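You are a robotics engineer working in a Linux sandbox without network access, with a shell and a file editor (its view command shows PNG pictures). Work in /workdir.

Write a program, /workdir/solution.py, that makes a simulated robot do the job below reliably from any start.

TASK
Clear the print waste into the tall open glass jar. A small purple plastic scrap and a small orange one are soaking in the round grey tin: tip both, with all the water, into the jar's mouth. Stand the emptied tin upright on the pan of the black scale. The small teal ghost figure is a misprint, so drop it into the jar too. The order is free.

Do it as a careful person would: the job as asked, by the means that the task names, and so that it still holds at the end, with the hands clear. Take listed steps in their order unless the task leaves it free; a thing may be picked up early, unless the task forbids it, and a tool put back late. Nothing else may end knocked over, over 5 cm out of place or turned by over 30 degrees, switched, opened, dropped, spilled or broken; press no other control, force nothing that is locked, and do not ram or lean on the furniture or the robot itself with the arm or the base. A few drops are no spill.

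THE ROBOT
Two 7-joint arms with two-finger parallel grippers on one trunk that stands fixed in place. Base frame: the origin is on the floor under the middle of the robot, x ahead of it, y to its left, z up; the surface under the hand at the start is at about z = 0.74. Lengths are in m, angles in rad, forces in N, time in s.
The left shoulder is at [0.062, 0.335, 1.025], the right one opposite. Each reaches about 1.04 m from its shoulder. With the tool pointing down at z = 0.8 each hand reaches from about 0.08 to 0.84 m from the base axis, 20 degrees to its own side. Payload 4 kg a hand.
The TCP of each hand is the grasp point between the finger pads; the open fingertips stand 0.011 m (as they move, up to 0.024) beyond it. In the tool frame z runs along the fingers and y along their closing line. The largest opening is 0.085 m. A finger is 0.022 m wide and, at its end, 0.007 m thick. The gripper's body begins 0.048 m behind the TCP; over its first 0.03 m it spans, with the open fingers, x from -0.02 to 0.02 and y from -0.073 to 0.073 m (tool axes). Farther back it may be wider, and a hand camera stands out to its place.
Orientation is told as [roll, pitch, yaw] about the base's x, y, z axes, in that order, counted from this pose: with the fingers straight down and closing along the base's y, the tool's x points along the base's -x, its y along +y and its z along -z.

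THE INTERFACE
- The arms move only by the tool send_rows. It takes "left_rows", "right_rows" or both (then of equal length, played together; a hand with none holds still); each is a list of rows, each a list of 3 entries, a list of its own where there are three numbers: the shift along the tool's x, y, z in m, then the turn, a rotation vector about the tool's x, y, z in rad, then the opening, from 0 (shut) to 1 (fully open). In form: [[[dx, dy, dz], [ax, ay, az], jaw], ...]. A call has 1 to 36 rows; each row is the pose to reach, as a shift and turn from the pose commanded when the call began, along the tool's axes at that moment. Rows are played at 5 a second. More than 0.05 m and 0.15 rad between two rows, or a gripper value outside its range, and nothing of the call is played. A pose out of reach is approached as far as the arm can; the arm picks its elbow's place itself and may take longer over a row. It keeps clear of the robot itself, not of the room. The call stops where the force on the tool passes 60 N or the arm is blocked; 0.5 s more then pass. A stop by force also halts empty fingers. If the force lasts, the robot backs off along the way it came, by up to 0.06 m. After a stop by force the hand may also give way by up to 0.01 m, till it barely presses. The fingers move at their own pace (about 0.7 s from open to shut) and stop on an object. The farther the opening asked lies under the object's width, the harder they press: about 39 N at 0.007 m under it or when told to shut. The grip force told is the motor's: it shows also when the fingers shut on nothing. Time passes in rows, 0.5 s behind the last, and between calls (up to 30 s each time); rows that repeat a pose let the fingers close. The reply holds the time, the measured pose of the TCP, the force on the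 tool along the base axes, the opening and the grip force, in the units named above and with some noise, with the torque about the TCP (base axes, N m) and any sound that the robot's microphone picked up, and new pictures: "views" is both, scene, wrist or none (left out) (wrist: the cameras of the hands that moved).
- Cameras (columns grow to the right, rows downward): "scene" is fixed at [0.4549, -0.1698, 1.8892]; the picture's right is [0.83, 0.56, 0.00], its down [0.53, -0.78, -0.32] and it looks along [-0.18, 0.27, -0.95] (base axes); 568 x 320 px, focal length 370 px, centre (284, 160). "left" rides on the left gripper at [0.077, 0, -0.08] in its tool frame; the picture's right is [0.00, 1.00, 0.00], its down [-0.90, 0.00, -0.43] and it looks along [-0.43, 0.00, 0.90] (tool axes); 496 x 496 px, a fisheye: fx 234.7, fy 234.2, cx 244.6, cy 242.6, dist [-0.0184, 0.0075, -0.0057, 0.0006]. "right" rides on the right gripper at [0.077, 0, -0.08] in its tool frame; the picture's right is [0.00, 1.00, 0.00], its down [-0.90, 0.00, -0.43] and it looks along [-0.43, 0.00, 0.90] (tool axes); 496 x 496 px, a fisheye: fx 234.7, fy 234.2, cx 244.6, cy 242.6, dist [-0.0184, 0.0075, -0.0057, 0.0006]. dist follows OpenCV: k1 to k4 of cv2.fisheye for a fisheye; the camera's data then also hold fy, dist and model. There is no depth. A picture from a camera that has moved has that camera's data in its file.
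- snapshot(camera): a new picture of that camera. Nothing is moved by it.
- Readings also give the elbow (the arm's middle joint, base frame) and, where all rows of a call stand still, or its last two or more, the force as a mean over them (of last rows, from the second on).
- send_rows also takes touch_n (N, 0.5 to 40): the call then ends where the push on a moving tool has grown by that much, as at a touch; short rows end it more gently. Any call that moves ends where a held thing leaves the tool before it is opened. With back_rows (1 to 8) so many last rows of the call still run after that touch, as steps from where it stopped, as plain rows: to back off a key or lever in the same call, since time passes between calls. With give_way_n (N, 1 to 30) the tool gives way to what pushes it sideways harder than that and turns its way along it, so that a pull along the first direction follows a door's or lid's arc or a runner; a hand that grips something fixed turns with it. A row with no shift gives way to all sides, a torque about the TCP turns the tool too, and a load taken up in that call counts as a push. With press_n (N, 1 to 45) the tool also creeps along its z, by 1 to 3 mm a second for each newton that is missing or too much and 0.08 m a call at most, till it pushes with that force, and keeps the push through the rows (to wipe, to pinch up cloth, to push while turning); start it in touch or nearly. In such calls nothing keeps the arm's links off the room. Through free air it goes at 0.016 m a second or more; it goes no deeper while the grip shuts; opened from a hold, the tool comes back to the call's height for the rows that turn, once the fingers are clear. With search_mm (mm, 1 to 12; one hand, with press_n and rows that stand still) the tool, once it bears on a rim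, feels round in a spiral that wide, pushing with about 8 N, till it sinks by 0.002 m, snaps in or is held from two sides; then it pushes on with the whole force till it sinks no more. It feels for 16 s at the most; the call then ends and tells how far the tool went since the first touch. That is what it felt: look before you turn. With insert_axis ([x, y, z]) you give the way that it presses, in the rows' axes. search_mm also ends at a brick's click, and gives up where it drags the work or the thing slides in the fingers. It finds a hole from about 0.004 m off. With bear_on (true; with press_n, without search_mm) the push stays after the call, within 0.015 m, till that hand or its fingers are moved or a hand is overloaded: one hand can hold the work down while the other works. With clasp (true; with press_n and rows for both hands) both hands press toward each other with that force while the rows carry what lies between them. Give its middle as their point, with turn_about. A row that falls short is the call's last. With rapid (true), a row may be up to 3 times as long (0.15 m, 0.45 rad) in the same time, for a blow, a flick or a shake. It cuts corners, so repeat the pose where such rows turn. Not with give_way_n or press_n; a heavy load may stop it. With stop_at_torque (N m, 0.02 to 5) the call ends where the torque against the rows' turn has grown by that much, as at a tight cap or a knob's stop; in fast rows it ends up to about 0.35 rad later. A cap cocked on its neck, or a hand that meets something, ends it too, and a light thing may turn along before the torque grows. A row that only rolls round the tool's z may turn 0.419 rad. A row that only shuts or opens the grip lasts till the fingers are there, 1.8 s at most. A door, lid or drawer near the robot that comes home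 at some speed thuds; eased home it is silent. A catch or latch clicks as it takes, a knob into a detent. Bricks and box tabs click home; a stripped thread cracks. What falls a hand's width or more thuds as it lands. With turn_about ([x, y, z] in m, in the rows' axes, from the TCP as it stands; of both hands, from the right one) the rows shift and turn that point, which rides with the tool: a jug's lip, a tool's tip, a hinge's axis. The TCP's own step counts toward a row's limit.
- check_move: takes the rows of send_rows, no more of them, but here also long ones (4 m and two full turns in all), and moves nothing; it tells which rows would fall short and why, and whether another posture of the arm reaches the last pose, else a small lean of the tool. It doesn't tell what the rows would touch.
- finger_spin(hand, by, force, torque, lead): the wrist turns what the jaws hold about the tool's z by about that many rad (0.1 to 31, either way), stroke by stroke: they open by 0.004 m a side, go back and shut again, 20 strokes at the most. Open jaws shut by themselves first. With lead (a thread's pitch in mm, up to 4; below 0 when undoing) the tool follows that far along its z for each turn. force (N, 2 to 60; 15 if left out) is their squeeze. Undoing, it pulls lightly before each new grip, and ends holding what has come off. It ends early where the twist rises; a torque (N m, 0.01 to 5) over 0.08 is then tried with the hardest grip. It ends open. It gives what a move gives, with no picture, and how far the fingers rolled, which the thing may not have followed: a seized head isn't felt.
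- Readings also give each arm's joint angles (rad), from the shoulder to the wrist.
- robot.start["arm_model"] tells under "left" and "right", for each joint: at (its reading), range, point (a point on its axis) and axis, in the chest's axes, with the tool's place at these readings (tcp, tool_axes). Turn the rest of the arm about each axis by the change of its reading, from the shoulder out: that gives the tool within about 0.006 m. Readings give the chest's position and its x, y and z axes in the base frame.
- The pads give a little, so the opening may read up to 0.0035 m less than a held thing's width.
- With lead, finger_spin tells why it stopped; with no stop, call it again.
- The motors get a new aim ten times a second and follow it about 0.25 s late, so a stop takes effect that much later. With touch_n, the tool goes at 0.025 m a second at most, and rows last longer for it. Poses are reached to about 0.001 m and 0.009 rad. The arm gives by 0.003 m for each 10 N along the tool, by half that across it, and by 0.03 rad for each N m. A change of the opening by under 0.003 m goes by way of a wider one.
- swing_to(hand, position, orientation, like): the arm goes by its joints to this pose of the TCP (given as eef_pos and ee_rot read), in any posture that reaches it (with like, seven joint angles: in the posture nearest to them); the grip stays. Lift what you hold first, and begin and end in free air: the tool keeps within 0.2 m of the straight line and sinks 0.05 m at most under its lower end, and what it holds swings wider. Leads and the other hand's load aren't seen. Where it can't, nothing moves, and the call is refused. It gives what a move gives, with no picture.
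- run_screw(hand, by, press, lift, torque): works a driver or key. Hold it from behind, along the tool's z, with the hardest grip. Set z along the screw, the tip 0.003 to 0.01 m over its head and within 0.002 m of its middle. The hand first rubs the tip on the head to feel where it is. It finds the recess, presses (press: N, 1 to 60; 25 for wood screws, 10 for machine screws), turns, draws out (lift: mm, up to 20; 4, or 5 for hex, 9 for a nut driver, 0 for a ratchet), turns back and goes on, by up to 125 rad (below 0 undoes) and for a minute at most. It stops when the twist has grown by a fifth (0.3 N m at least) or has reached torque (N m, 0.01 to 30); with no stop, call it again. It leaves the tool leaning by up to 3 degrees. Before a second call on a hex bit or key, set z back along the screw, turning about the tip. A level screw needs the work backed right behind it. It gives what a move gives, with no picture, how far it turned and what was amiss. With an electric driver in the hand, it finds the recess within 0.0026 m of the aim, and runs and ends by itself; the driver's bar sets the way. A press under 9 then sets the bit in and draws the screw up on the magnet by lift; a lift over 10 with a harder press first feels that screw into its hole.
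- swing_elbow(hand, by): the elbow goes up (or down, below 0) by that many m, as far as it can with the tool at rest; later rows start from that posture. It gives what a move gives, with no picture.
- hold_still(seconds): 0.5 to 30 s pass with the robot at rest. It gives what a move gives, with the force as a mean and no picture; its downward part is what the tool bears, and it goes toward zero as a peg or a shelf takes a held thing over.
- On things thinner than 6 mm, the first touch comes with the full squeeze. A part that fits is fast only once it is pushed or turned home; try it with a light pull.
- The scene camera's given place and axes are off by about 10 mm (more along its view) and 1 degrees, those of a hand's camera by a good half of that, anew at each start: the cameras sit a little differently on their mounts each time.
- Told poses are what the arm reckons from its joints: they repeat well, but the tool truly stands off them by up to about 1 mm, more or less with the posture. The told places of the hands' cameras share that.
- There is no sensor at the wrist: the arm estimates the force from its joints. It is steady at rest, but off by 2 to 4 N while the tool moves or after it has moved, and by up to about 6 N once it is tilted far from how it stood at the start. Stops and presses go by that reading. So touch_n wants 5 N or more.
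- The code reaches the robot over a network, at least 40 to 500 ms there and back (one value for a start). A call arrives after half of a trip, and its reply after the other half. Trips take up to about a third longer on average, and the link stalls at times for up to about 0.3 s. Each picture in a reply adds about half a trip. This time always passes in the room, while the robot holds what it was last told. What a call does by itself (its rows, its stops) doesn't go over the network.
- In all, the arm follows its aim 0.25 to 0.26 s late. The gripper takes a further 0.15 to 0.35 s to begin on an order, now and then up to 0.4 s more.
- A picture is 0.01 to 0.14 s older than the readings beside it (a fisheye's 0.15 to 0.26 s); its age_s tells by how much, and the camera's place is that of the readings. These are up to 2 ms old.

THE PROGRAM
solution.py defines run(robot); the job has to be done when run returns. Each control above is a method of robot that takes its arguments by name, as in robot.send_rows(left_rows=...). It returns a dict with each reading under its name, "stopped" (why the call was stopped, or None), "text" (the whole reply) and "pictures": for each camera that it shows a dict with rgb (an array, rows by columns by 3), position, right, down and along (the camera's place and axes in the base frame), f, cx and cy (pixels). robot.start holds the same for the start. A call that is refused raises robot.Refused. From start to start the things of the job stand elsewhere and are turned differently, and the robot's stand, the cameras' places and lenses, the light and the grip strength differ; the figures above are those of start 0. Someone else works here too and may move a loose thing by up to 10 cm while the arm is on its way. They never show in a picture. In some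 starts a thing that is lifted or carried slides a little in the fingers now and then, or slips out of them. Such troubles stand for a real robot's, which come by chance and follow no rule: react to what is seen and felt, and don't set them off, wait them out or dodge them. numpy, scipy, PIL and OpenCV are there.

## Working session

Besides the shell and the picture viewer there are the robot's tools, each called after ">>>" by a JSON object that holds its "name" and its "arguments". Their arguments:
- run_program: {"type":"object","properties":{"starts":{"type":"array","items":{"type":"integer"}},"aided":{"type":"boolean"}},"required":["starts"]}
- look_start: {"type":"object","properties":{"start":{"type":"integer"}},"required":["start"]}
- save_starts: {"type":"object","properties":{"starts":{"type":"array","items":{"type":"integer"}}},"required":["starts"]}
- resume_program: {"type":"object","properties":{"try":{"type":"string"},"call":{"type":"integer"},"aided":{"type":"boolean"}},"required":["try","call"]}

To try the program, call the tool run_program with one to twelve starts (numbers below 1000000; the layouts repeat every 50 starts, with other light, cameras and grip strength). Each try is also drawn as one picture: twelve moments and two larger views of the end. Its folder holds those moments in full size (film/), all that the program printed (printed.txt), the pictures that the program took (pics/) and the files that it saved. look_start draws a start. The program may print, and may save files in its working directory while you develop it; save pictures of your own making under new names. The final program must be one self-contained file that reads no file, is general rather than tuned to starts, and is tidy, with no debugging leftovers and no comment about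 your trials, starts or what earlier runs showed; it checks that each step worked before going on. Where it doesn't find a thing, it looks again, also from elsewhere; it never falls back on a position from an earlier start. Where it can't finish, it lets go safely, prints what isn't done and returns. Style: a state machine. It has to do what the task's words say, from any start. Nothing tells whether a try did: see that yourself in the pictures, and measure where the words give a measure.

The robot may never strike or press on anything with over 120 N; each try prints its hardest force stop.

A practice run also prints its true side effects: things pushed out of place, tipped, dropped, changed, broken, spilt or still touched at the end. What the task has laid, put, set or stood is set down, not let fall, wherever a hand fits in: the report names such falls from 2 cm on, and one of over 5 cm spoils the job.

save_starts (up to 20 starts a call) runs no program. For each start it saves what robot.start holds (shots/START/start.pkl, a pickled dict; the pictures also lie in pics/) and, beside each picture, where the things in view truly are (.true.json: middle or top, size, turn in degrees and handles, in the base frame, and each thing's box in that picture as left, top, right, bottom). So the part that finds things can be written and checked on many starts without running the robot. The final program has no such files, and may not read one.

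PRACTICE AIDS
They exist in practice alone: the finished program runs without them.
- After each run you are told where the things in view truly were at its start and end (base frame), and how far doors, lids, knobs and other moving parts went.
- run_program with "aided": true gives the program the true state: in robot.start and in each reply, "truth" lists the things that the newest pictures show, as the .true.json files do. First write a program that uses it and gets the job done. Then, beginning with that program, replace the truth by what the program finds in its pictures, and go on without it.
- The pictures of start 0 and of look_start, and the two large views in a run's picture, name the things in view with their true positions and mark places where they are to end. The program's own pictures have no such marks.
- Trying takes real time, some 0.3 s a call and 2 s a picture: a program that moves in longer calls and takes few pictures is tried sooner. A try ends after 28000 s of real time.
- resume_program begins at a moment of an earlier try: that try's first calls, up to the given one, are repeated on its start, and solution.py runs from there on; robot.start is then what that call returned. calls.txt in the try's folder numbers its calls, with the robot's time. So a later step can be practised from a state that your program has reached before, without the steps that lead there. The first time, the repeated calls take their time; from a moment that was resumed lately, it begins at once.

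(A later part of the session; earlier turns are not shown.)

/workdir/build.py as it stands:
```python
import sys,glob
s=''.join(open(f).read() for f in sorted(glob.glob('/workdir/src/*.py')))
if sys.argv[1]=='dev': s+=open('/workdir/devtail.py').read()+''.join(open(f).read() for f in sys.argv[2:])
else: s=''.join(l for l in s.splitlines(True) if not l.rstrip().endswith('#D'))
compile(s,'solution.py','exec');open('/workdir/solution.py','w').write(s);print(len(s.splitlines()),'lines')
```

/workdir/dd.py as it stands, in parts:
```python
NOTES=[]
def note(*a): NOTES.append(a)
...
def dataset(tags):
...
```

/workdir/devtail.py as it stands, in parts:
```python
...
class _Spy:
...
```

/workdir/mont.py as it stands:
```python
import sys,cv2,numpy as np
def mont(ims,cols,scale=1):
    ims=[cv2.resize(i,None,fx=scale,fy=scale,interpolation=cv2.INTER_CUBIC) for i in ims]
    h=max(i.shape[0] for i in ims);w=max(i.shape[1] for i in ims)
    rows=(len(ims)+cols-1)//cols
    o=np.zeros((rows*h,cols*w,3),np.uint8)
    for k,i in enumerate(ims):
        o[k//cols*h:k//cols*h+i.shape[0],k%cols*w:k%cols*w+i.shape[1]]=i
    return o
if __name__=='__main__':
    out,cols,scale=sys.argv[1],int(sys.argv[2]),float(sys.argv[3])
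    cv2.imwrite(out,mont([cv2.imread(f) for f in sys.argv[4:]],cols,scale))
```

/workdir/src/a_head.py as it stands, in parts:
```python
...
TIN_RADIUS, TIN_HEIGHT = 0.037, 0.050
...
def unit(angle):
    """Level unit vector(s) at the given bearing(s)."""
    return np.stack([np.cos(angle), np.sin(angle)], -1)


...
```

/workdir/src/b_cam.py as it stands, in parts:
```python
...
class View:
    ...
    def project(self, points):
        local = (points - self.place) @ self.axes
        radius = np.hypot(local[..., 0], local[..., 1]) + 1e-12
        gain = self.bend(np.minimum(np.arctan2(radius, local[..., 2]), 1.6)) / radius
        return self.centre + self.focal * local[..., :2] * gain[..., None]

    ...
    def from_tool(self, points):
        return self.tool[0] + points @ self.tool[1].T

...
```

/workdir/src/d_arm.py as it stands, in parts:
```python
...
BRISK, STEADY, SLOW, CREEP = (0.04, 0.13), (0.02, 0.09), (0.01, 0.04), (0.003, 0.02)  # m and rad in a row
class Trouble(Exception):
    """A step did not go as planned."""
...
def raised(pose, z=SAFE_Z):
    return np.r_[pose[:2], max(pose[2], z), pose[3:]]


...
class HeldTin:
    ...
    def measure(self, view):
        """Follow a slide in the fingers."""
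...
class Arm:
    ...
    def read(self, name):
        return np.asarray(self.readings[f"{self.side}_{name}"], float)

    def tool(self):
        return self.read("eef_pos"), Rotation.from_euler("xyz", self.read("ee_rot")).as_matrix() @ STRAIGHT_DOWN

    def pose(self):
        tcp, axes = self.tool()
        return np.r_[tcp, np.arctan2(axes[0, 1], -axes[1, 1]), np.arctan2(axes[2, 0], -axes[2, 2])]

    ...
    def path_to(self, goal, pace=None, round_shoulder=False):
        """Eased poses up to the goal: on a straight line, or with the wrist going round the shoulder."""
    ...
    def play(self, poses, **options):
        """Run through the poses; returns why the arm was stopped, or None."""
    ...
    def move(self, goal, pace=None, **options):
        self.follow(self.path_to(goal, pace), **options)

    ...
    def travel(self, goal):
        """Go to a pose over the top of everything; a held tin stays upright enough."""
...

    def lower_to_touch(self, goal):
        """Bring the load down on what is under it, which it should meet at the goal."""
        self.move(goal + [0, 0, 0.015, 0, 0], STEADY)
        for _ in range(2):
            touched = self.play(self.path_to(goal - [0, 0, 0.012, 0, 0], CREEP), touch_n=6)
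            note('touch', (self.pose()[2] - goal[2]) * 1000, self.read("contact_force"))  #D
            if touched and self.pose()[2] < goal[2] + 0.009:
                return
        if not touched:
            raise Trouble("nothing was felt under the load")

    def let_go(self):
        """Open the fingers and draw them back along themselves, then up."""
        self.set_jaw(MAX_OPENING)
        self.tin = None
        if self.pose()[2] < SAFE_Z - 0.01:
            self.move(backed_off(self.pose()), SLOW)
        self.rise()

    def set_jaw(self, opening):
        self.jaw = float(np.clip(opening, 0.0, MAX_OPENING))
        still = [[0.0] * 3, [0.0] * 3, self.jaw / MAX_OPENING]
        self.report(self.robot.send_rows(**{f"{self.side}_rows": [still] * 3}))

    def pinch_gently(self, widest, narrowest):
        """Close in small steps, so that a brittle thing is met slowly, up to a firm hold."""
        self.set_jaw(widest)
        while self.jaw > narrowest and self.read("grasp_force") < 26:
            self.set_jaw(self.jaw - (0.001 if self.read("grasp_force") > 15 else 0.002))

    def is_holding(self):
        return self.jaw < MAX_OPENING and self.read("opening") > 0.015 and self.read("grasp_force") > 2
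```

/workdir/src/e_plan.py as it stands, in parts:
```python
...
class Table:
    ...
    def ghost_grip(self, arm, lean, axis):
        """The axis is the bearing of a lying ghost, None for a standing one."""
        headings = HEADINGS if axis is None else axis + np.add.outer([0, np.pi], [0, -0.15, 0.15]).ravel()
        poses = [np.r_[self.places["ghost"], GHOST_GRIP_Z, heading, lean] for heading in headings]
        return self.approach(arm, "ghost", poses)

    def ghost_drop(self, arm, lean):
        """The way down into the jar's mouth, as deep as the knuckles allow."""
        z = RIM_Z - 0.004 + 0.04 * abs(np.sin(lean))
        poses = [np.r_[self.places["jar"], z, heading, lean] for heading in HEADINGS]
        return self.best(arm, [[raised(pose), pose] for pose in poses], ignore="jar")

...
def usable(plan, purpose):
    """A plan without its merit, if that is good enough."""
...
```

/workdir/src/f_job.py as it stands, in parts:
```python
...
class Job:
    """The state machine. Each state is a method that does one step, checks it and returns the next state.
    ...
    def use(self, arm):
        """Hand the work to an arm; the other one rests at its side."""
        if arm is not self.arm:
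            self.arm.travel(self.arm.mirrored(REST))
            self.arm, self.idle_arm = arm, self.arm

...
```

```bash
cd /workdir && cat > exp2.py <<'EOF'
def run(robot):
    spy=_Spy(robot);J=Job(spy);J.use(J.idle_arm);A=J.arm
    A.travel(np.r_[0.45,-0.25,1.0,0,0]);spy.snapshot(camera='right')
    try:
      for top in (19,25,31,60):
        for n,h in enumerate((1.6,0.8,0.0)):
            g=np.array(_T['ghost']['centre'])
            if n==0: A.travel(np.r_[g[:2],0.84,h,0])
            else: A.move(np.r_[g[:2],0.84,h,0])
            spy.snapshot(camera='right');g=np.array(_T['ghost']['centre'])+np.r_[0.004*(n-1)*unit(h),0]
            A.move(np.r_[g[:2],0.84,h,0]);A.move(np.r_[g[:2],0.767,h,0],SLOW)
            F=[]
            for o in np.r_[0.044,np.arange(0.039,0.029,-0.001)]:
                A.set_jaw(o);F.append(int(A.read('grasp_force')))
                if F[-1]>top: break
            note('W ok',F[-1])
            A.set_jaw(0.085);A.move(raised(A.pose(),0.84))
    except Breakage: note('W BROKE',F,h,_T['ghost'])
EOF
python3 build.py dev exp2.py; for r in runs/011*; do awk '/== aim_ghost/{print p} {p=$0}' $r/log.txt | grep -o " g[0-9]* "; done | tr -d '\n'
```

```text
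1204 lines
 g30  g22  g26  g24  g26  g25  g20  g38  g23 
```

>>> {"name": "run_program", "arguments": {"starts": [10,0,26,50], "aided": true}}

```text
start 10: the program ran to its end; ended at 129 s after 74 calls; force stops 0; side effects: small ghost broken; picture: runs/014_start10/film.png
truly, at the start (base frame, m): broken-off print support middle [0.43, -0.1, 0.759], turned -90.0 degrees; glass storage jar middle [0.407, 0.07, 0.822], turned -12.0 degrees; scrap tin middle [0.43, -0.1, 0.765], turned -90.0 degrees; postal scale pan top [0.718, 0.15, 0.758], turned -90.0 degrees; small ghost figurine middle [0.433, -0.306, 0.769], turned -170.0 degrees; lid middle [0.44, 0.27, 0.753], turned -90.0 degrees
truly, at the end (base frame, m): broken-off print support middle [0.43, -0.1, 0.759], turned -90.0 degrees; glass storage jar middle [0.407, 0.07, 0.822], turned -12.0 degrees; scrap tin middle [0.43, -0.1, 0.765], turned -90.0 degrees; postal scale pan top [0.718, 0.15, 0.758], turned -90.0 degrees; small ghost figurine middle [7.297, -15.95, -59.971], turned -170.0 degrees; spider charm middle [0.589, -0.245, 0.741], turned -102.0 degrees; order card middle [0.61, -0.34, 0.74], turned -90.0 degrees; moon charm middle [0.597, -0.197, 0.741], turned -110.0 degrees; ghost charm middle [0.59, -0.435, 0.741], turned -72.0 degrees; rose charm middle [0.585, -0.145, 0.741], turned -50.0 degrees; marker pen cap middle [0.647, -0.198, 0.749], turned 4.0 degrees; candle charm middle [0.644, -0.441, 0.741], turned -120.0 degrees; rubber stamp middle [0.69, -0.29, 0.779], turned -90.0 degrees; bat charm middle [0.591, -0.098, 0.741], turned -80.0 degrees; marker pen middle [0.643, -0.144, 0.749], turned 4.0 degrees; key of the turntable middle [0.605, -0.55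, 0.757], slid to -0.0 (shut 0.0, open 0.002)
truly, parts that move: tuck of the large white mailer box turns from 0 (shut) to 90 (open) degrees: 86 at the start, 86 to 86 on the way, 86 at the end; lid of the large white mailer box turns from 0 (shut) to 205 (open) degrees: 192.4 at the start, 192.4 to 192.4 on the way, 192.4 at the end; right dust flap of the large white mailer box turns from 0 (shut) to 200 (open) degrees: 125 at the start, 125 to 125 on the way, 125 at the end; key of the turntable slides from 0 (shut) to 2 (open) mm: -0 at the start, -0 to -0 on the way, -0 at the end

start 0: the program ran to its end; ended at 166 s after 102 calls; force stops 0; side effects: small ghost broken; bit~0/1 is still touched; bit~0/6 is still touched; picture: runs/014_start0/film.png
truly, at the start (base frame, m): broken-off print support middle [0.38, -0.05, 0.759], turned -90.0 degrees; glass storage jar middle [0.298, 0.183, 0.822], turned 90.0 degrees; scrap tin middle [0.38, -0.05, 0.765], turned -90.0 degrees; postal scale pan top [0.668, 0.2, 0.758], turned -90.0 degrees; small ghost figurine middle [0.306, -0.243, 0.769], turned 85.0 degrees; rose charm middle [0.535, -0.095, 0.741], turned -50.0 degrees; bat charm middle [0.541, -0.047, 0.741], turned -80.0 degrees; printed pumpkin middle [0.555, 0.03, 0.767], turned -90.0 degrees
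truly, at the end (base frame, m): broken-off print support middle [0.38, -0.05, 0.759], turned -90.0 degrees; glass storage jar middle [0.298, 0.183, 0.822], turned 90.0 degrees; scrap tin middle [0.38, -0.05, 0.765], turned -90.0 degrees; postal scale pan top [0.668, 0.2, 0.758], turned -90.0 degrees; small ghost figurine middle [7.251, -15.9, -59.971], turned 87.0 degrees; ghost charm middle [0.541, -0.385, 0.741], turned -72.0 degrees; order card middle [0.56, -0.29, 0.74], turned -90.0 degrees; spider charm middle [0.539, -0.194, 0.741], turned -102.0 degrees; moon charm middle [0.547, -0.147, 0.741], turned -110.0 degrees; candle charm middle [0.594, -0.391, 0.741], turned -120.0 degrees; rose charm middle [0.535, -0.095, 0.741], turned -50.0 degrees; marker pen cap middle [0.597, -0.148, 0.749], turned 4.0 degrees; rubber stamp middle [0.64, -0.24, 0.779], turned -90.0 degrees; bat charm middle [0.541, -0.047, 0.741], turned -80.0 degrees; ink pad middle [0.669, -0.358, 0.747], turned -90.0 degrees; marker pen middle [0.593, -0.094, 0.749], turned 4.0 degrees
truly, parts that move: right dust flap of the large white mailer box turns from 0 (shut) to 200 (open) degrees: 125 at the start, 125 to 125 on the way, 125 at the end; tuck of the large white mailer box turns from 0 (shut) to 90 (open) degrees: 86 at the start, 86 to 86 on the way, 86 at the end; lid of the large white mailer box turns from 0 (shut) to 205 (open) degrees: 192.4 at the start, 192.4 to 192.4 on the way, 192.4 at the end; key of the turntable slides from 0 (shut) to 2 (open) mm: -0 at the start, -0 to -0 on the way, -0 at the end

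start 26: the program ran to its end; ended at 320 s after 193 calls; force stops 0; side effects: none; picture: runs/014_start26/film.png
truly, at the start (base frame, m): broken-off print support middle [0.43, -0.05, 0.759], turned -90.0 degrees; glass storage jar middle [0.462, 0.171, 0.822], turned -112.0 degrees; scrap tin middle [0.43, -0.05, 0.765], turned -90.0 degrees; postal scale pan top [0.718, 0.2, 0.758], turned -90.0 degrees; small ghost figurine middle [0.505, -0.211, 0.769], turned -5.0 degrees
truly, at the end (base frame, m): broken-off print support middle [0.43, -0.05, 0.759], turned -90.0 degrees; glass storage jar middle [0.462, 0.171, 0.822], turned -112.0 degrees; scrap tin middle [0.43, -0.05, 0.765], turned -90.0 degrees; postal scale pan top [0.718, 0.2, 0.758], turned -90.0 degrees; small ghost figurine middle [0.521, -0.267, 0.769], turned -5.0 degrees; order card middle [0.61, -0.29, 0.74], turned -90.0 degrees; spider charm middle [0.589, -0.195, 0.741], turned -102.0 degrees; ghost charm middle [0.59, -0.385, 0.741], turned -72.0 degrees; moon charm middle [0.597, -0.147, 0.741], turned -110.0 degrees; rubber stamp middle [0.69, -0.24, 0.779], turned -90.0 degrees; marker pen cap middle [0.647, -0.148, 0.749], turned 4.0 degrees; candle charm middle [0.644, -0.391, 0.741], turned -120.0 degrees; rose charm middle [0.585, -0.095, 0.741], turned -50.0 degrees; ink pad middle [0.719, -0.358, 0.747], turned -90.0 degrees; marker pen middle [0.643, -0.094, 0.749], turned 4.0 degrees; bat charm middle [0.591, -0.048, 0.741], turned -80.0 degrees
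truly, parts that move: tuck of the large white mailer box turns from 0 (shut) to 90 (open) degrees: 86 at the start, 86 to 86 on the way, 86 at the end; right dust flap of the large white mailer box turns from 0 (shut) to 200 (open) degrees: 125 at the start, 125 to 125 on the way, 125 at the end; lid of the large white mailer box turns from 0 (shut) to 205 (open) degrees: 192.4 at the start, 192.4 to 192.4 on the way, 192.4 at the end; key of the turntable slides from 0 (shut) to 2 (open) mm: -0 at the start, -0 to -0 on the way, -0 at the end

start 50: the program ran to its end; ended at 281 s after 157 calls; force stops 0; side effects: small ghost broken; bit~0/1 is still touched; bit~0/6 is still touched; picture: runs/014_start50/film.png
truly, at the start (base frame, m): broken-off print support middle [0.38, -0.05, 0.759], turned -90.0 degrees; glass storage jar middle [0.298, 0.183, 0.822], turned 89.0 degrees; scrap tin middle [0.38, -0.05, 0.765], turned -90.0 degrees; postal scale pan top [0.668, 0.2, 0.758], turned -90.0 degrees; small ghost figurine middle [0.306, -0.243, 0.769], turned 85.0 degrees; lid middle [0.39, 0.32, 0.753], turned -90.0 degrees; small coffin box lid middle [0.585, 0.361, 0.772], turned -90.0 degrees
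truly, at the end (base frame, m): broken-off print support middle [0.38, -0.05, 0.759], turned -90.0 degrees; glass storage jar middle [0.298, 0.183, 0.822], turned 89.0 degrees; scrap tin middle [0.38, -0.05, 0.765], turned -90.0 degrees; postal scale pan top [0.668, 0.2, 0.758], turned -90.0 degrees; small ghost figurine middle [7.248, -15.902, -59.971], turned 88.0 degrees; spider charm middle [0.539, -0.195, 0.741], turned -102.0 degrees; order card middle [0.56, -0.29, 0.74], turned -90.0 degrees; moon charm middle [0.547, -0.147, 0.741], turned -110.0 degrees; ghost charm middle [0.54, -0.385, 0.741], turned -72.0 degrees; rose charm middle [0.535, -0.095, 0.741], turned -50.0 degrees; marker pen cap middle [0.597, -0.148, 0.749], turned 4.0 degrees; bat charm middle [0.541, -0.048, 0.741], turned -80.0 degrees; candle charm middle [0.594, -0.391, 0.741], turned -120.0 degrees; marker pen middle [0.593, -0.094, 0.749], turned 4.0 degrees; rubber stamp middle [0.64, -0.24, 0.779], turned -90.0 degrees; key of the turntable middle [0.555, -0.5, 0.757], slid to -0.0 (shut 0.0, open 0.002)
truly, parts that move: right dust flap of the large white mailer box turns from 0 (shut) to 200 (open) degrees: 125 at the start, 125 to 125 on the way, 125 at the end; tuck of the large white mailer box turns from 0 (shut) to 90 (open) degrees: 86 at the start, 86 to 86 on the way, 86 at the end; lid of the large white mailer box turns from 0 (shut) to 205 (open) degrees: 192.4 at the start, 192.4 to 192.4 on the way, 192.4 at the end; key of the turntable slides from 0 (shut) to 2 (open) mm: -0 at the start, -0 to -0 on the way, -0 at the end
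```

```bash
cd /workdir && for r in runs/014*; do echo $r; grep "^W" $r/log.txt | cut -c1-300 | tr '\n' '|'; echo; done
```

```text
runs/014_start0
W ok 22|W ok 22|W ok 23|W ok 30|W ok 30|W ok 30|W BROKE (0 2 10 11 18 22 22 30) 1.600 name=small ghost figurine centre=(7.251 -15.900 -59.971) size=(0.042 0.041 0.058) yaw=87.000 tilt=0 foot_top_z=(-60.000 -59.942)|
runs/014_start10
W ok 24|W ok 20|W ok 24|W ok 32|W ok 32|W BROKE (0) 0.000 name=small ghost figurine centre=(7.297 -15.950 -59.971) size=(0.042 0.041 0.058) yaw=-170.000 tilt=0 foot_top_z=(-60.000 -59.942)|
runs/014_start26
W ok 22|W ok 22|W ok 23|W ok 30|W ok 30|W ok 30|W ok 38|W ok 37|W ok 38|W ok 38|W ok 38|W ok 38|
runs/014_start50
W ok 20|W ok 20|W ok 24|W ok 32|W ok 32|W ok 32|W ok 32|W ok 32|W ok 33|W BROKE (0 1 6 11 11 19 24 24 24 32) 1.600 name=small ghost figurine centre=(7.248 -15.902 -59.971) size=(0.042 0.041 0.058) yaw=88.000 tilt=0 foot_top_z=(-60.000 -59.942)|
```

```bash
cd /workdir && for s in 10 0; do tail -32 runs/014_start$s/log.txt | sed 's/q\[[^]]*\]//; s/  */ /g; s/; the commanded pose is now the measured one//; s/r send_//' | cut -c1-140 | tail -$((s*2+12)); done; grep -h -A1 "o0.04[345]" runs/014_start10/log.txt | grep -o "o0.0[0-9]* g[0-9]*" | tr '\n' ' '
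```

```text
 80s  [ 0.432 -0.305 0.839 1.603 0.004] o0.0852 g0 
 82s  [ 0.432 -0.31 0.84 1.597 0.002] o0.0852 g0 
 85s  [ 0.432 -0.31 0.766 1.597 0.002] o0.0852 g0 ghost@[ 4 0 -3] t0
 86s  [ 0.431 -0.31 0.767 1.597 0.002] o0.0444 g0 ghost@[ 4 1 -2] t0
 88s  [ 0.431 -0.31 0.767 1.597 0.002] o0.0400 g2 ghost@[ 4 0 -2] t0
 90s  [ 0.431 -0.31 0.767 1.597 0.002] o0.0400 g10 ghost@[ 4 0 -2] t0
 91s  [ 0.431 -0.31 0.767 1.597 0.002] o0.0400 g12 ghost@[ 4 0 -2] t0
 93s  [ 0.431 -0.31 0.767 1.597 0.002] o0.0400 g20 ghost@[ 4 0 -2] t0
 94s  [ 0.431 -0.31 0.767 1.597 0.002] o0.0400 g24 ghost@[ 4 0 -2] t0
 95s  [ 0.431 -0.31 0.767 1.597 0.002] o0.0400 g32 ghost@[ 4 0 -2] t0
W ok 32
 97s  [ 0.431 -0.31 0.767 1.597 0.002] o0.0852 g0 ghost@[ 4 0 -2] t0
 98s  [ 0.432 -0.31 0.84 1.597 0.002] o0.0852 g0 
 101s  [ 0.43 -0.306 0.84 0.802 -0.003] o0.0852 g0 
 102s  [ 0.432 -0.305 0.84 0.803 -0.002] o0.0852 g0 
 105s  [ 0.431 -0.307 0.766 0.803 0.005] o0.0852 g0 ghost@[ 1 -1 -3] t0
 107s  [ 0.431 -0.306 0.767 0.803 0.005] o0.0440 g0 ghost@[ 0 0 -2] t0
 108s  [ 0.431 -0.306 0.767 0.803 0.005] o0.0404 g4 ghost@[ 1 0 -2] t0
 110s  [ 0.431 -0.306 0.767 0.803 0.005] o0.0404 g10 ghost@[ 1 0 -2] t0
 111s  [ 0.431 -0.306 0.767 0.803 0.005] o0.0404 g16 ghost@[ 1 0 -2] t0
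 112s  [ 0.431 -0.306 0.767 0.803 0.005] o0.0404 g24 ghost@[ 1 0 -2] t0
 114s  [ 0.431 -0.306 0.767 0.803 0.005] o0.0404 g24 ghost@[ 1 0 -2] t0
 115s  [ 0.431 -0.306 0.767 0.803 0.005] o0.0404 g32 ghost@[ 1 0 -2] t0
W ok 32
 117s  [ 0.431 -0.306 0.767 0.803 0.005] o0.0852 g0 ghost@[ 1 0 -2] t0
 118s  [ 0.431 -0.307 0.84 0.803 0.005] o0.0852 g0 
 121s  [ 0.432 -0.305 0.841 -0.007 0. ] o0.0852 g0 
 122s  [ 0.436 -0.306 0.84 0.004 -0.007] o0.0852 g0 
 125s  [ 0.437 -0.307 0.766 0.004 0. ] o0.0852 g0 ghost@[-5 -1 -3] t0
 127s  [ 0.437 -0.306 0.766 0.004 0. ] o0.0444 g0 ghost@[-5 -1 -3] t0
 129s  [ 0.436 -0.306 0.767 0.004 0.002] o0.0392 g0 stopped in row 3 (right hand): the held thing left the tool crash MOVED ghost [ 7.297 -1
W BROKE (0) 0.000 name=small ghost figurine centre=(7.297 -15.950 -59.971) size=(0.042 0.041 0.058) yaw=-170.000 tilt=0 foot_top_z=(-60.000 
 152s  [ 0.322 -0.308 0.84 1.594 0.007] o0.0853 g0 
 154s  [ 0.323 -0.31 0.767 1.603 -0.009] o0.0853 g0 ghost@[ 5 -1 -2] t0
 156s  [ 0.323 -0.31 0.767 1.603 -0.007] o0.0445 g0 ghost@[ 5 -1 -2] t0
 158s  [ 0.323 -0.31 0.767 1.603 -0.007] o0.0401 g3 ghost@[ 6 0 -2] t0
 159s  [ 0.323 -0.31 0.767 1.603 -0.007] o0.0401 g10 ghost@[ 6 0 -2] t0
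 160s  [ 0.323 -0.31 0.767 1.603 -0.007] o0.0401 g11 ghost@[ 6 0 -2] t0
 161s  [ 0.323 -0.31 0.767 1.603 -0.007] o0.0401 g19 ghost@[ 6 0 -2] t0
 162s  [ 0.323 -0.31 0.767 1.603 -0.007] o0.0401 g23 ghost@[ 6 0 -2] t0
 164s  [ 0.323 -0.31 0.767 1.603 -0.007] o0.0401 g23 ghost@[ 6 0 -2] t0
 165s  [ 0.323 -0.31 0.767 1.603 -0.007] o0.0401 g31 ghost@[ 6 0 -2] t0
 166s  [ 0.322 -0.31 0.767 1.603 -0.007] o0.0320 g6 crash MOVED ghost [ 7.251 -15.9 -59.971] t0
W BROKE (0 2 10 11 18 22 22 30) 1.600 name=small ghost figurine centre=(7.251 -15.900 -59.971) size=(0.042 0.041 0.058) yaw=87.000 tilt=0 fo
o0.0444 g0 o0.0400 g2 o0.0444 g0 o0.0404 g3 o0.0440 g0 o0.0404 g4 o0.0444 g0 o0.0400 g2 o0.0440 g0 o0.0404 g4 o0.0444 g0 o0.0392 g0 
```

```bash
cd /workdir && python3 - <<'EOF'
f='src/d_arm.py';s=open(f).read()
a=s.index('    def pinch_gently');b=s.index('    def is_holding')
s=s[:a]+'''    def pinch_gently(self, widest, narrowest):
        """Close in small steps, up to a hold that a brittle thing can bear."""
        self.set_jaw(widest)
        while self.jaw > narrowest and self.read("grasp_force") < 11.5:
            self.set_jaw(self.jaw - (0.001 if self.read("grasp_force") > 3 else 0.002))

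'''+s[b:]
open(f,'w').write(s)
EOF
cat > exp2.py <<'EOF'
def run(robot):
    spy=_Spy(robot);J=Job(spy);J.use(J.idle_arm);A=J.arm;rng=np.random.default_rng()
    A.travel(np.r_[0.45,-0.25,1.0,0,0]);spy.snapshot(camera='right')
    try:
        for n in range(25):
            h=rng.uniform(0,1.6)
            g=np.array(_T['ghost']['centre'])
            if n==0: A.travel(np.r_[g[:2],0.84,h,0])
            if n<3: spy.snapshot(camera='right')
            g=np.array(_T['ghost']['centre'])+rng.uniform(-0.004,0.004,3)
            A.move(np.r_[g[:2],0.84 if n==0 else 0.767,h,0])
            if n==0: A.move(np.r_[g[:2],0.767,h,0],SLOW)
            A.pinch_gently(0.044+rng.uniform(0,0.002),0.024)
            note('W',int(A.read('grasp_force')))
            A.set_jaw(0.085)
    except Breakage: note('W BROKE',A.jaw)
EOF
python3 build.py dev exp2.py
```

```text
1202 lines
```

>>> {"name": "run_program", "arguments": {"starts": [10,0,50,8], "aided": true}}

```text
start 10: the program ran to its end; ended at 348 s after 200 calls; force stops 0; side effects: none; picture: runs/015_start10/film.png
truly, at the start (base frame, m): broken-off print support middle [0.43, -0.1, 0.759], turned -90.0 degrees; glass storage jar middle [0.407, 0.07, 0.822], turned -12.0 degrees; scrap tin middle [0.43, -0.1, 0.765], turned -90.0 degrees; postal scale pan top [0.718, 0.15, 0.758], turned -90.0 degrees; small ghost figurine middle [0.433, -0.306, 0.769], turned -170.0 degrees; lid middle [0.44, 0.27, 0.753], turned -90.0 degrees
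truly, at the end (base frame, m): broken-off print support middle [0.43, -0.1, 0.759], turned -90.0 degrees; glass storage jar middle [0.407, 0.07, 0.822], turned -12.0 degrees; scrap tin middle [0.43, -0.1, 0.765], turned -90.0 degrees; postal scale pan top [0.718, 0.15, 0.758], turned -90.0 degrees; small ghost figurine middle [0.438, -0.298, 0.769], turned -170.0 degrees; spider charm middle [0.589, -0.245, 0.741], turned -102.0 degrees; order card middle [0.61, -0.34, 0.74], turned -90.0 degrees; moon charm middle [0.597, -0.197, 0.741], turned -110.0 degrees; ghost charm middle [0.59, -0.435, 0.741], turned -72.0 degrees; rose charm middle [0.585, -0.145, 0.741], turned -50.0 degrees; marker pen cap middle [0.647, -0.198, 0.749], turned 4.0 degrees; bat charm middle [0.591, -0.098, 0.741], turned -80.0 degrees; rubber stamp middle [0.69, -0.29, 0.779], turned -90.0 degrees; candle charm middle [0.644, -0.441, 0.741], turned -120.0 degrees; marker pen middle [0.643, -0.144, 0.749], turned 4.0 degrees; ink pad middle [0.719, -0.408, 0.747], turned -90.0 degrees
truly, parts that move: tuck of the large white mailer box turns from 0 (shut) to 90 (open) degrees: 86 at the start, 86 to 86 on the way, 86 at the end; lid of the large white mailer box turns from 0 (shut) to 205 (open) degrees: 192.4 at the start, 192.4 to 192.4 on the way, 192.4 at the end; right dust flap of the large white mailer box turns from 0 (shut) to 200 (open) degrees: 125 at the start, 125 to 125 on the way, 125 at the end; key of the turntable slides from 0 (shut) to 2 (open) mm: -0 at the start, -0 to -0 on the way, -0 at the end

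start 0: the program ran to its end; ended at 356 s after 210 calls; force stops 0; side effects: none; picture: runs/015_start0/film.png
truly, at the start (base frame, m): broken-off print support middle [0.38, -0.05, 0.759], turned -90.0 degrees; glass storage jar middle [0.298, 0.183, 0.822], turned 90.0 degrees; scrap tin middle [0.38, -0.05, 0.765], turned -90.0 degrees; postal scale pan top [0.668, 0.2, 0.758], turned -90.0 degrees; small ghost figurine middle [0.306, -0.243, 0.769], turned 85.0 degrees; rose charm middle [0.535, -0.095, 0.741], turned -50.0 degrees; bat charm middle [0.541, -0.047, 0.741], turned -80.0 degrees; printed pumpkin middle [0.555, 0.03, 0.767], turned -90.0 degrees
truly, at the end (base frame, m): broken-off print support middle [0.38, -0.05, 0.759], turned -90.0 degrees; glass storage jar middle [0.298, 0.183, 0.822], turned 90.0 degrees; scrap tin middle [0.38, -0.05, 0.765], turned -90.0 degrees; postal scale pan top [0.668, 0.2, 0.758], turned -90.0 degrees; small ghost figurine middle [0.33, -0.244, 0.769], turned 84.0 degrees; spider charm middle [0.539, -0.194, 0.741], turned -102.0 degrees; order card middle [0.56, -0.29, 0.74], turned -90.0 degrees; moon charm middle [0.547, -0.147, 0.741], turned -110.0 degrees; ghost charm middle [0.541, -0.385, 0.741], turned -72.0 degrees; rose charm middle [0.535, -0.095, 0.741], turned -50.0 degrees; marker pen cap middle [0.597, -0.148, 0.749], turned 4.0 degrees; bat charm middle [0.541, -0.047, 0.741], turned -80.0 degrees; candle charm middle [0.594, -0.391, 0.741], turned -120.0 degrees; marker pen middle [0.593, -0.094, 0.749], turned 4.0 degrees; rubber stamp middle [0.64, -0.24, 0.779], turned -90.0 degrees; key of the turntable middle [0.555, -0.5, 0.757], slid to -0.0 (shut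 0.0, open 0.002)
truly, parts that move: right dust flap of the large white mailer box turns from 0 (shut) to 200 (open) degrees: 125 at the start, 125 to 125 on the way, 125 at the end; tuck of the large white mailer box turns from 0 (shut) to 90 (open) degrees: 86 at the start, 86 to 86 on the way, 86 at the end; lid of the large white mailer box turns from 0 (shut) to 205 (open) degrees: 192.4 at the start, 192.4 to 192.4 on the way, 192.4 at the end; key of the turntable slides from 0 (shut) to 2 (open) mm: -0 at the start, -0 to -0 on the way, -0 at the end

start 50: the program ran to its end; ended at 412 s after 221 calls; force stops 0; side effects: none; picture: runs/015_start50/film.png
truly, at the start (base frame, m): broken-off print support middle [0.38, -0.05, 0.759], turned -90.0 degrees; glass storage jar middle [0.298, 0.183, 0.822], turned 89.0 degrees; scrap tin middle [0.38, -0.05, 0.765], turned -90.0 degrees; postal scale pan top [0.668, 0.2, 0.758], turned -90.0 degrees; small ghost figurine middle [0.306, -0.243, 0.769], turned 85.0 degrees; lid middle [0.39, 0.32, 0.753], turned -90.0 degrees; small coffin box lid middle [0.585, 0.361, 0.772], turned -90.0 degrees
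truly, at the end (base frame, m): broken-off print support middle [0.38, -0.05, 0.759], turned -90.0 degrees; glass storage jar middle [0.298, 0.183, 0.822], turned 89.0 degrees; scrap tin middle [0.38, -0.05, 0.765], turned -90.0 degrees; postal scale pan top [0.668, 0.2, 0.758], turned -90.0 degrees; small ghost figurine middle [0.32, -0.256, 0.769], turned 82.0 degrees; spider charm middle [0.539, -0.195, 0.741], turned -102.0 degrees; order card middle [0.56, -0.29, 0.74], turned -90.0 degrees; moon charm middle [0.547, -0.147, 0.741], turned -110.0 degrees; ghost charm middle [0.54, -0.385, 0.741], turned -72.0 degrees; rose charm middle [0.535, -0.095, 0.741], turned -50.0 degrees; marker pen cap middle [0.597, -0.148, 0.749], turned 4.0 degrees; bat charm middle [0.541, -0.048, 0.741], turned -80.0 degrees; candle charm middle [0.594, -0.391, 0.741], turned -120.0 degrees; rubber stamp middle [0.64, -0.24, 0.779], turned -90.0 degrees; marker pen middle [0.593, -0.094, 0.749], turned 4.0 degrees; key of the turntable middle [0.555, -0.5, 0.757], slid to -0.0 (shut 0.0, open 0.002)
truly, parts that move: right dust flap of the large white mailer box turns from 0 (shut) to 200 (open) degrees: 125 at the start, 125 to 125 on the way, 125 at the end; tuck of the large white mailer box turns from 0 (shut) to 90 (open) degrees: 86 at the start, 86 to 86 on the way, 86 at the end; lid of the large white mailer box turns from 0 (shut) to 205 (open) degrees: 192.4 at the start, 192.4 to 192.4 on the way, 192.4 at the end; key of the turntable slides from 0 (shut) to 2 (open) mm: -0 at the start, -0 to -0 on the way, -0 at the end

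start 8: the program ran to its end; ended at 390 s after 219 calls; force stops 0; side effects: none; picture: runs/015_start8/film.png
truly, at the start (base frame, m): broken-off print support middle [0.48, 0.0, 0.759], turned -90.0 degrees; glass storage jar middle [0.435, 0.154, 0.822], turned -119.0 degrees; scrap tin middle [0.48, 0.0, 0.765], turned -90.0 degrees; postal scale pan top [0.768, 0.25, 0.758], turned -90.0 degrees; small ghost figurine middle [0.558, -0.312, 0.769], turned -163.0 degrees
truly, at the end (base frame, m): broken-off print support middle [0.48, 0.0, 0.759], turned -90.0 degrees; glass storage jar middle [0.435, 0.154, 0.822], turned -119.0 degrees; scrap tin middle [0.48, 0.0, 0.765], turned -90.0 degrees; postal scale pan top [0.768, 0.25, 0.758], turned -90.0 degrees; small ghost figurine middle [0.544, -0.301, 0.769], turned -167.0 degrees; ghost charm middle [0.641, -0.335, 0.741], turned -72.0 degrees; order card middle [0.66, -0.24, 0.74], turned -90.0 degrees; candle charm middle [0.694, -0.341, 0.741], turned -120.0 degrees; spider charm middle [0.639, -0.145, 0.741], turned -102.0 degrees; rubber stamp middle [0.74, -0.19, 0.779], turned -90.0 degrees; ink pad middle [0.769, -0.308, 0.747], turned -90.0 degrees; moon charm middle [0.647, -0.097, 0.741], turned -110.0 degrees; display turntable middle [0.732, -0.45, 0.753], turned -90.0 degrees; marker pen cap middle [0.697, -0.098, 0.749], turned 4.0 degrees; turntable plate middle [0.75, -0.45, 0.771], turned to -0.0 degrees (shut 0.0, open 360.0); rose charm middle [0.635, -0.045, 0.741], turned -50.0 degrees
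truly, parts that move: key of the turntable slides from 0 (shut) to 2 (open) mm: -0 at the start, -0 to -0 on the way, -0 at the end; turntable plate turns from 0 (shut) to 360 (open) degrees: -0 at the start, -0 to -0 on the way, -0 at the end
```

```bash
cd /workdir && for r in runs/015*; do echo $r; grep "^W" $r/log.txt | cut -c3-300 | tr '\n' ' '; echo; done
```

```text
runs/015_start0
15 14 14 15 11 15 12 14 13 15 12 14 14 18 15 11 15 15 18 14 14 12 15 17 12 
runs/015_start10
12 11 19 15 15 15 13 19 12 15 15 13 12 15 15 13 17 18 15 14 11 13 15 15 16 
runs/015_start50
12 12 11 12 19 16 15 11 11 12 16 12 16 11 12 15 15 16 15 12 12 16 15 16 12 
runs/015_start8
12 15 15 12 11 12 11 15 13 12 15 15 15 16 11 16 15 11 12 15 15 15 14 16 16 
```

```bash
cd /workdir && for s in 22 26 20; do echo; sed 's/  */ /g; s/; the commanded pose is now the measured one//; s/stopped in row/STOP/; s/(.* hand): the force on the tool changed by as much as was asked//' runs/011_start$s/log.txt | awk '/== locate_pan/,/== finish_chore/' | grep -v "pic \|==" | cut -c1-220; done
```

```text
 106s r send_ [0.488 0.157 0.982 0.168 0.169] q[ 1.1 0.8 0.6 0.9 -0.3 1.4 -0.5] o0.0753 g23 tin@[-7 0 4] t35
rim [0.498 0.158 1.007] 0.581
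held [-7.375 26.563]
find_pan 1 [0.716 0.2 ] 0.000 0.690
 111s r send_ [0.722 0.203 0.974 0.177 0.787] q[ 1.1 1.1 0.8 0.8 -0.2 0.8 -0.6] o0.0753 g23 tin@[-7 -1 5] t1
 114s r send_ [0.724 0.201 0.796 0.177 0.787] q[ 1.1 1.3 0.7 0.9 -0.3 0.5 -0.7] o0.0753 g23 tin@[-8 0 4] t0
 116s r send_ [0.724 0.201 0.792 0.176 0.787] q[ 1.1 1.3 0.7 0.9 -0.3 0.5 -0.7] o0.0753 g23 STOP 6 ; the commanded pose now lies on the row's line, as far along as the tool got tin@[-8 -1 4] t0 pan@[-28 0 20] tNone
touch 10.363 [ 0.4 -1.5 0.8]
 118s r send_ [0.724 0.201 0.792 0.175 0.782] q[ 1.1 1.3 0.7 0.9 -0.3 0.5 -0.7] o0.0753 g23 STOP 5 ; the commanded pose now lies on the row's line, as far along as the tool got tin@[-8 0 4] t0 pan@[-28 0 20] tNone
touch 10.363 [-1.4 -1.2 1.7]
 120s r send_ [0.724 0.201 0.792 0.177 0.782] q[ 1.1 1.3 0.7 0.9 -0.3 0.5 -0.7] o0.0851 g0 tin@[-8 0 4] t0 pan@[-28 0 20] tNone
 123s r send_ [0.675 0.193 0.841 0.177 0.782] q[ 1.2 1.1 0.7 1.1 -0.2 0.4 -0.7] o0.0851 g0 
 125s r send_ [0.675 0.192 0.974 0.177 0.782] q[ 1.2 1. 0.8 1. -0.2 0.7 -0.6] o0.0851 g0 
 127s r send_ [0.661 0.18 0.974 0.347 0.551] q[ 1. 0.9 0.5 0.8 -0.3 0.9 -0.3] o0.0851 g0 
rim [0.72 0.2 0.808] 0.738

 104s l send_ [0.577 0.028 0.981 0.691 0.175] q[ 1. 0.8 0.8 1.1 -0.4 1.4 -1. ] o0.0752 g38 tin@[-10 1 3] t35
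 106s l send_ [0.565 0.019 0.982 0.87 0.176] q[ 1. 0.8 0.9 1. -0.4 1.4 -1.2] o0.0752 g39 tin@[-10 0 3] t35
rim [0.569 0.024 1.003] 0.657
held [-7.5 21.188]
find_pan 1 [0.718 0.198] 0.000 0.704
 110s l send_ [0.722 0.205 0.974 1.051 0.784] q[ 0.9 1.1 1.1 1. -0.2 1.2 -1.3] o0.0752 g38 tin@[-10 0 3] t0
 113s l send_ [0.721 0.204 0.801 1.049 0.784] q[ 0.9 1.3 1.1 1.1 -0.3 1. -1.4] o0.0752 g38 tin@[-10 0 3] t0
 115s l send_ [0.722 0.204 0.793 1.049 0.789] q[ 0.9 1.3 1. 1.1 -0.3 1. -1.4] o0.0752 g38 STOP 7 ; the commanded pose now lies on the row's line, as far along as the tool got tin@[-10 0 3] t0
touch 5.888 [1.4 4.5 1.2]
 117s l send_ [0.721 0.204 0.793 1.049 0.789] q[ 0.9 1.3 1. 1.1 -0.3 1. -1.4] o0.0851 g0 tin@[-10 0 3] t0
 120s l send_ [0.696 0.161 0.843 1.05 0.785] q[ 1. 1.3 1.1 1.1 -0.2 1.1 -1.4] o0.0851 g0 
 122s l send_ [0.696 0.162 0.974 1.05 0.785] q[ 1. 1.1 1.1 1. -0.2 1.3 -1.3] o0.0851 g0 
 124s l send_ [0.69 0.164 0.974 0.875 0.349] q[ 0.8 0.9 0.9 1. -0.4 1.3 -1. ] o0.0851 g0 
rim [0.718 0.198 0.808] 0.712

 112s l send_ [ 0.515 0.317 0.981 -0.515 0.178] q[ 0.1 0.3 0.1 1.7 -0.2 1. 0.7] o0.0731 g22 tin@[-5 -1 5] t31
rim [0.522 0.313 0.997] 0.860
held [-2.375 17.688]
find_pan 1 [0.716 0.206] 0.000 0.655
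 117s l send_ [ 0.718 0.203 0.973 -0.529 0.782] q[-0.2 0.6 -0.3 1.7 -0.7 0.3 1.1] o0.0731 g21 tin@[-2 -1 2] t7
 120s l send_ [ 0.717 0.204 0.806 -0.529 0.789] q[-0.4 1. -0.7 1.8 -0.6 -0.2 1.4] o0.0731 g21 tin@[-3 -2 2] t7
 123s l send_ [ 0.719 0.204 0.788 -0.522 0.787] q[-0.4 1.1 -0.7 1.8 -0.6 -0.3 1.3] o0.0734 g22 STOP 11 ; the commanded pose now lies on the row's line, as far along as the tool got tin@[-4 -1 1] t1 pan@[-20 4 22] tNone
touch -2.212 [ 0.1 1. -2.9]
 125s l send_ [ 0.718 0.205 0.789 -0.52 0.78 ] q[-0.4 1.1 -0.7 1.8 -0.6 -0.2 1.3] o0.0853 g0 tin@[-6 -1 2] t0 pan@[-20 4 24] tNone
 128s l send_ [ 0.675 0.229 0.838 -0.521 0.778] q[-0.5 0.9 -0.8 1.9 -0.6 -0.2 1.3] o0.0853 g0 
 130s l send_ [ 0.675 0.23 0.975 -0.52 0.782] q[-0.4 0.5 -0.5 1.8 -0.7 0.2 1.2] o0.0853 g0 
 132s l send_ [ 0.676 0.228 0.974 -0.522 0.351] q[ 0.2 0.6 0.1 1.4 -0.3 0.9 0.6] o0.0853 g0 
rim [0.715 0.206 0.808] 0.783
```

```bash
cd /workdir && cat mkset.py && python3 mkset.py 008 009 011 && cat > t14.py <<'EOF'
from dd import *
ims=[];last=None
for d in dataset(('aim_tin','pour','locate_pan')):
    v=d['v'];t=d['held'];NOTES.clear();t.measure(v)
    B=np.array([t.forward,t.up]);c=(np.array(d['truth']['tin']['centre'])-v.tool[0])@v.tool[1]+0.025*t.up
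    e=B@(t.rim-c)*1000
    if d['run']!=last: print();print(d['run'][5:],end=' ');last=d['run']
    print('%.0f,%.0f/%.0f'%(e[0],e[1],100*NOTES[0][2]),end='  ')
    if d['run'].endswith(('11_start22','11_start26','11_start20','11_start23')) and d['tag']!='pour' and len(ims)<8:
        im=np.clip(255*(v.rgb[...,::-1]/255)**0.7,0,255).astype(np.uint8).copy()
        for r,col in((t.rim,(0,0,255)),(c,(0,255,0))):
            for p in v.project(v.from_tool(r+TIN_RADIUS*t.normals[::2])): cv2.circle(im,tuple(int(round(x)) for x in p),1,col,-1)
        cv2.putText(im,d['run'][5:],(75,485),0,0.6,(0,255,255),1);ims.append(im[130:,60:430])
cv2.imwrite('v/a.png',mont(ims,4,1.0))
EOF
python3 t14.py
```

```text
from dd import *
S=[]
for p in sorted(sum([glob.glob('runs/'+a+'*') for a in sys.argv[1:]],[])):
    for i,d in enumerate(load(p)):
        if i<30:
            S.append(dict(run=p[5:],i=i,tag=d['tag'],side=d['side'],pic=d['pic'],r=d['r'],truth=d['truth'],tin=d['tin'],mount=np.r_[d['v'].told_axes.T@(d['v'].place-d['v'].told_place),Rotation.from_matrix(d['v'].told_axes.T@d['v'].axes).as_rotvec()]))
pickle.dump(S,open('v/set.pkl','wb'));print(len(S))
783

tart1 3,-4/69  1,-0/79  1,-2/74  2,-0/80  2,-3/72  
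tart11 -1,-1/74  0,-1/71  1,-1/55  1,0/58  -1,2/63  
tart13 -1,3/64  0,4/71  -0,3/61  0,5/62  0,-0/63  
tart15 -1,-0/80  1,-1/78  2,-0/64  1,1/71  1,-1/73  
tart2 -1,2/55  -1,-5/68  3,3/68  4,3/68  2,2/76  
tart3 -4,10/58  1,-1/77  0,-1/67  0,-1/68  0,-1/77  
tart30 -1,-1/80  -1,-0/81  -2,-1/63  -2,-1/61  -0,0/64  
tart31 -3,9/64  1,0/87  2,2/72  1,2/74  0,0/72  
tart4 -0,-1/95  0,-1/85  1,1/76  1,-0/77  
tart5 -0,-1/77  -0,-0/91  -0,1/92  0,1/91  0,1/92  
tart50 -2,-1/93  -2,-1/90  -2,-2/79  -2,-2/77  -4,4/64  
tart7 -0,5/67  0,2/71  -0,2/76  -1,2/76  0,1/79  
tart10 -1,1/82  -2,-1/80  -2,-1/61  -2,-2/56  0,-1/70  
tart12 1,3/69  -1,3/81  -1,4/81  -1,4/79  -1,2/75  
tart14 -2,-2/73  -2,-1/80  -3,0/59  -1,-2/56  -4,-1/77  
tart16 -2,0/81  -2,-0/79  0,-1/60  -0,-1/63  1,-3/58  
tart17 3,-3/66  2,-2/93  3,-1/84  3,-1/84  3,-2/74  
tart18 -1,1/77  -0,1/88  -1,2/82  0,2/92  -0,-2/75  
tart6 0,-3/83  -1,-2/75  -1,-2/63  -1,-2/65  -1,-3/71  
tart9 2,-2/64  -0,3/72  1,-1/64  1,-0/66  0,-2/64  
tart10 -1,0/79  
tart19 -3,-1/87  -1,-1/83  -0,-2/69  0,-2/70  -2,-1/77  
tart20 -1,1/93  -0,2/96  0,3/87  0,3/87  -2,-0/86  
tart21 -0,3/68  -0,5/74  -1,3/63  -1,2/65  -1,-1/73  
tart22 -0,-1/78  -2,0/80  -2,-1/56  -2,-1/59  -6,11/58  
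tart23 2,7/62  2,8/64  3,9/57  2,9/59  4,3/65  
tart24 -0,-1/92  1,1/93  -1,1/86  -0,2/84  -1,-2/88  
tart25 2,-0/81  -1,-0/78  -2,2/57  -1,-1/66  -1,1/69  
tart26 1,-1/60  2,-1/83  -1,-1/72  0,-1/70  -2,6/66  
tart27 -0,-0/94  0,1/86  -1,-1/67  -2,-2/62  -0,1/77  
```

View /workdir/v/a.png

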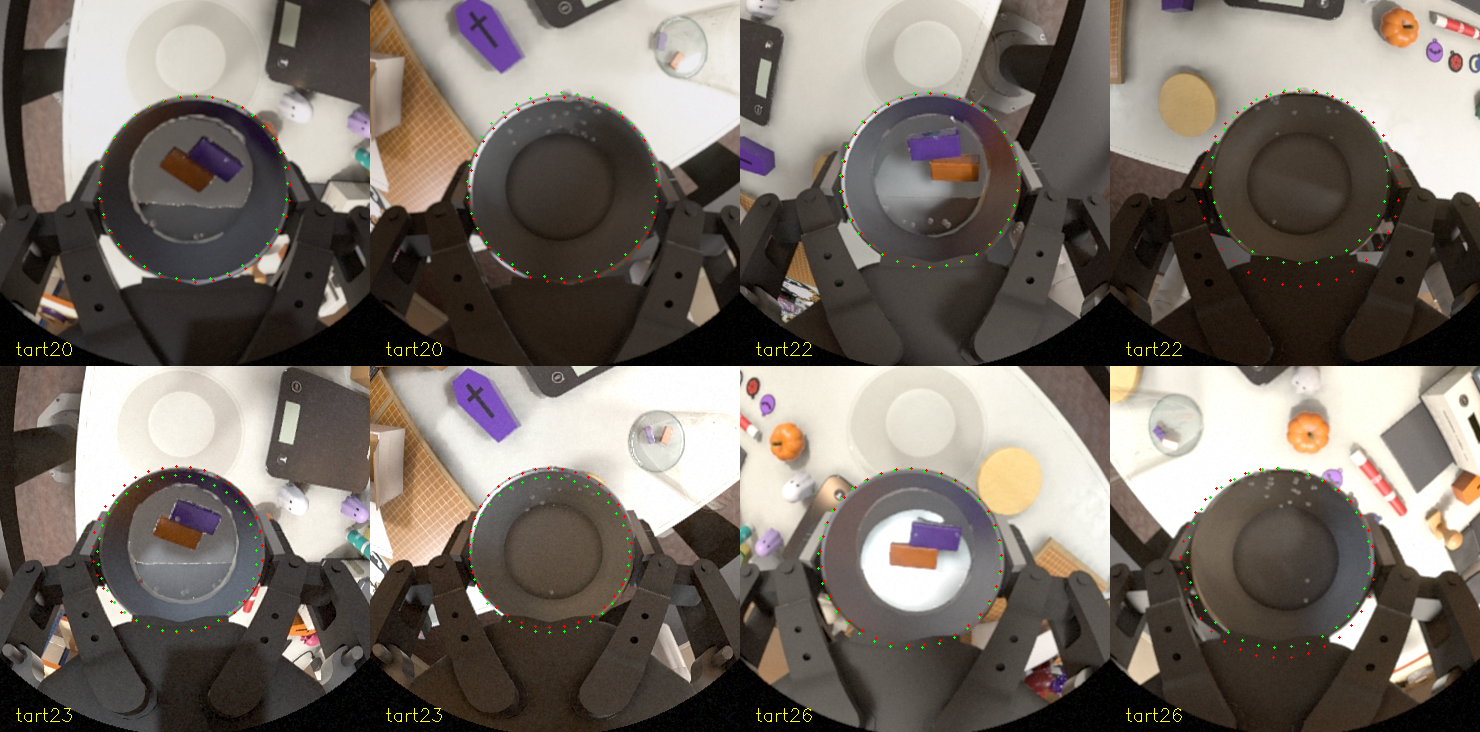

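```bash
cd /workdir && python3 - <<'EOF'
f='src/d_arm.py';s=open(f).read()
a=s.index('    def lower_to_touch');b=s.index('    def let_go')
s=s[:a]+'''    def lower_to_touch(self, goal):
        """Bring the load down on what is under it. A touch well over the goal has to be felt twice."""
        self.move(goal + [0, 0, 0.025, 0, 0], STEADY)
        for _ in range(4):
            before = self.pose()[2]
            touched = self.play(self.path_to(goal - [0, 0, 0.012, 0, 0], CREEP), touch_n=6)
            note('touch', (self.pose()[2] - goal[2]) * 1000, self.read("contact_force"))  #D
            if touched and not goal[2] + 0.005 < self.pose()[2] < before - 0.002:
                return
        raise Trouble("nothing was felt under the load")

'''+s[b:]
open(f,'w').write(s)
EOF
cat > exp3.py <<'EOF'
def run(robot):
    spy=_Spy(robot);J=Job(spy);G=J.run.__func__.__globals__
    jar=tuple(np.round(_T['jar']['centre'][:2],3))
    def force_lean(lean):
        def plan(arms,axis):
            P=[(min(J.table.ghost_grip(a,lean,axis)[0],J.table.ghost_drop(a,lean)[0]),(a,J.table.ghost_grip(a,lean,axis)[1][-1])) for a in arms]
            return usable(max(P,key=lambda p:p[0]),'x')
        J.table.plan_ghost=plan
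    def offset(**kw):
        sv=J.survey
        def survey():
            r=sv()
            if J.surveys==1:
                for k,v in kw.items(): J.places[k]=J.places[k]+v
            return r
        J.survey=survey
    if jar==(0.409,0.107):
        G['MAX_VISITS']=2;tr=J.track
        J.track=lambda n,*a:np.inf if n=='jar' else tr(n,*a)
    elif jar==(0.49,0.122): force_lean(0.5);offset(jar=(-0.06,0.06),tin=(-0.03,-0.09),pan=(-0.04,0.05))
    else: force_lean(-0.5);offset(jar=(0.06,0.03),tin=(0.08,-0.05),ghost=(-0.07,-0.07),pan=(0.03,-0.08))
    try: J.run()
    finally: pickle.dump(_DATA, open('data.pkl', 'wb'))
EOF
python3 build.py dev exp3.py
```

```text
1209 lines
```

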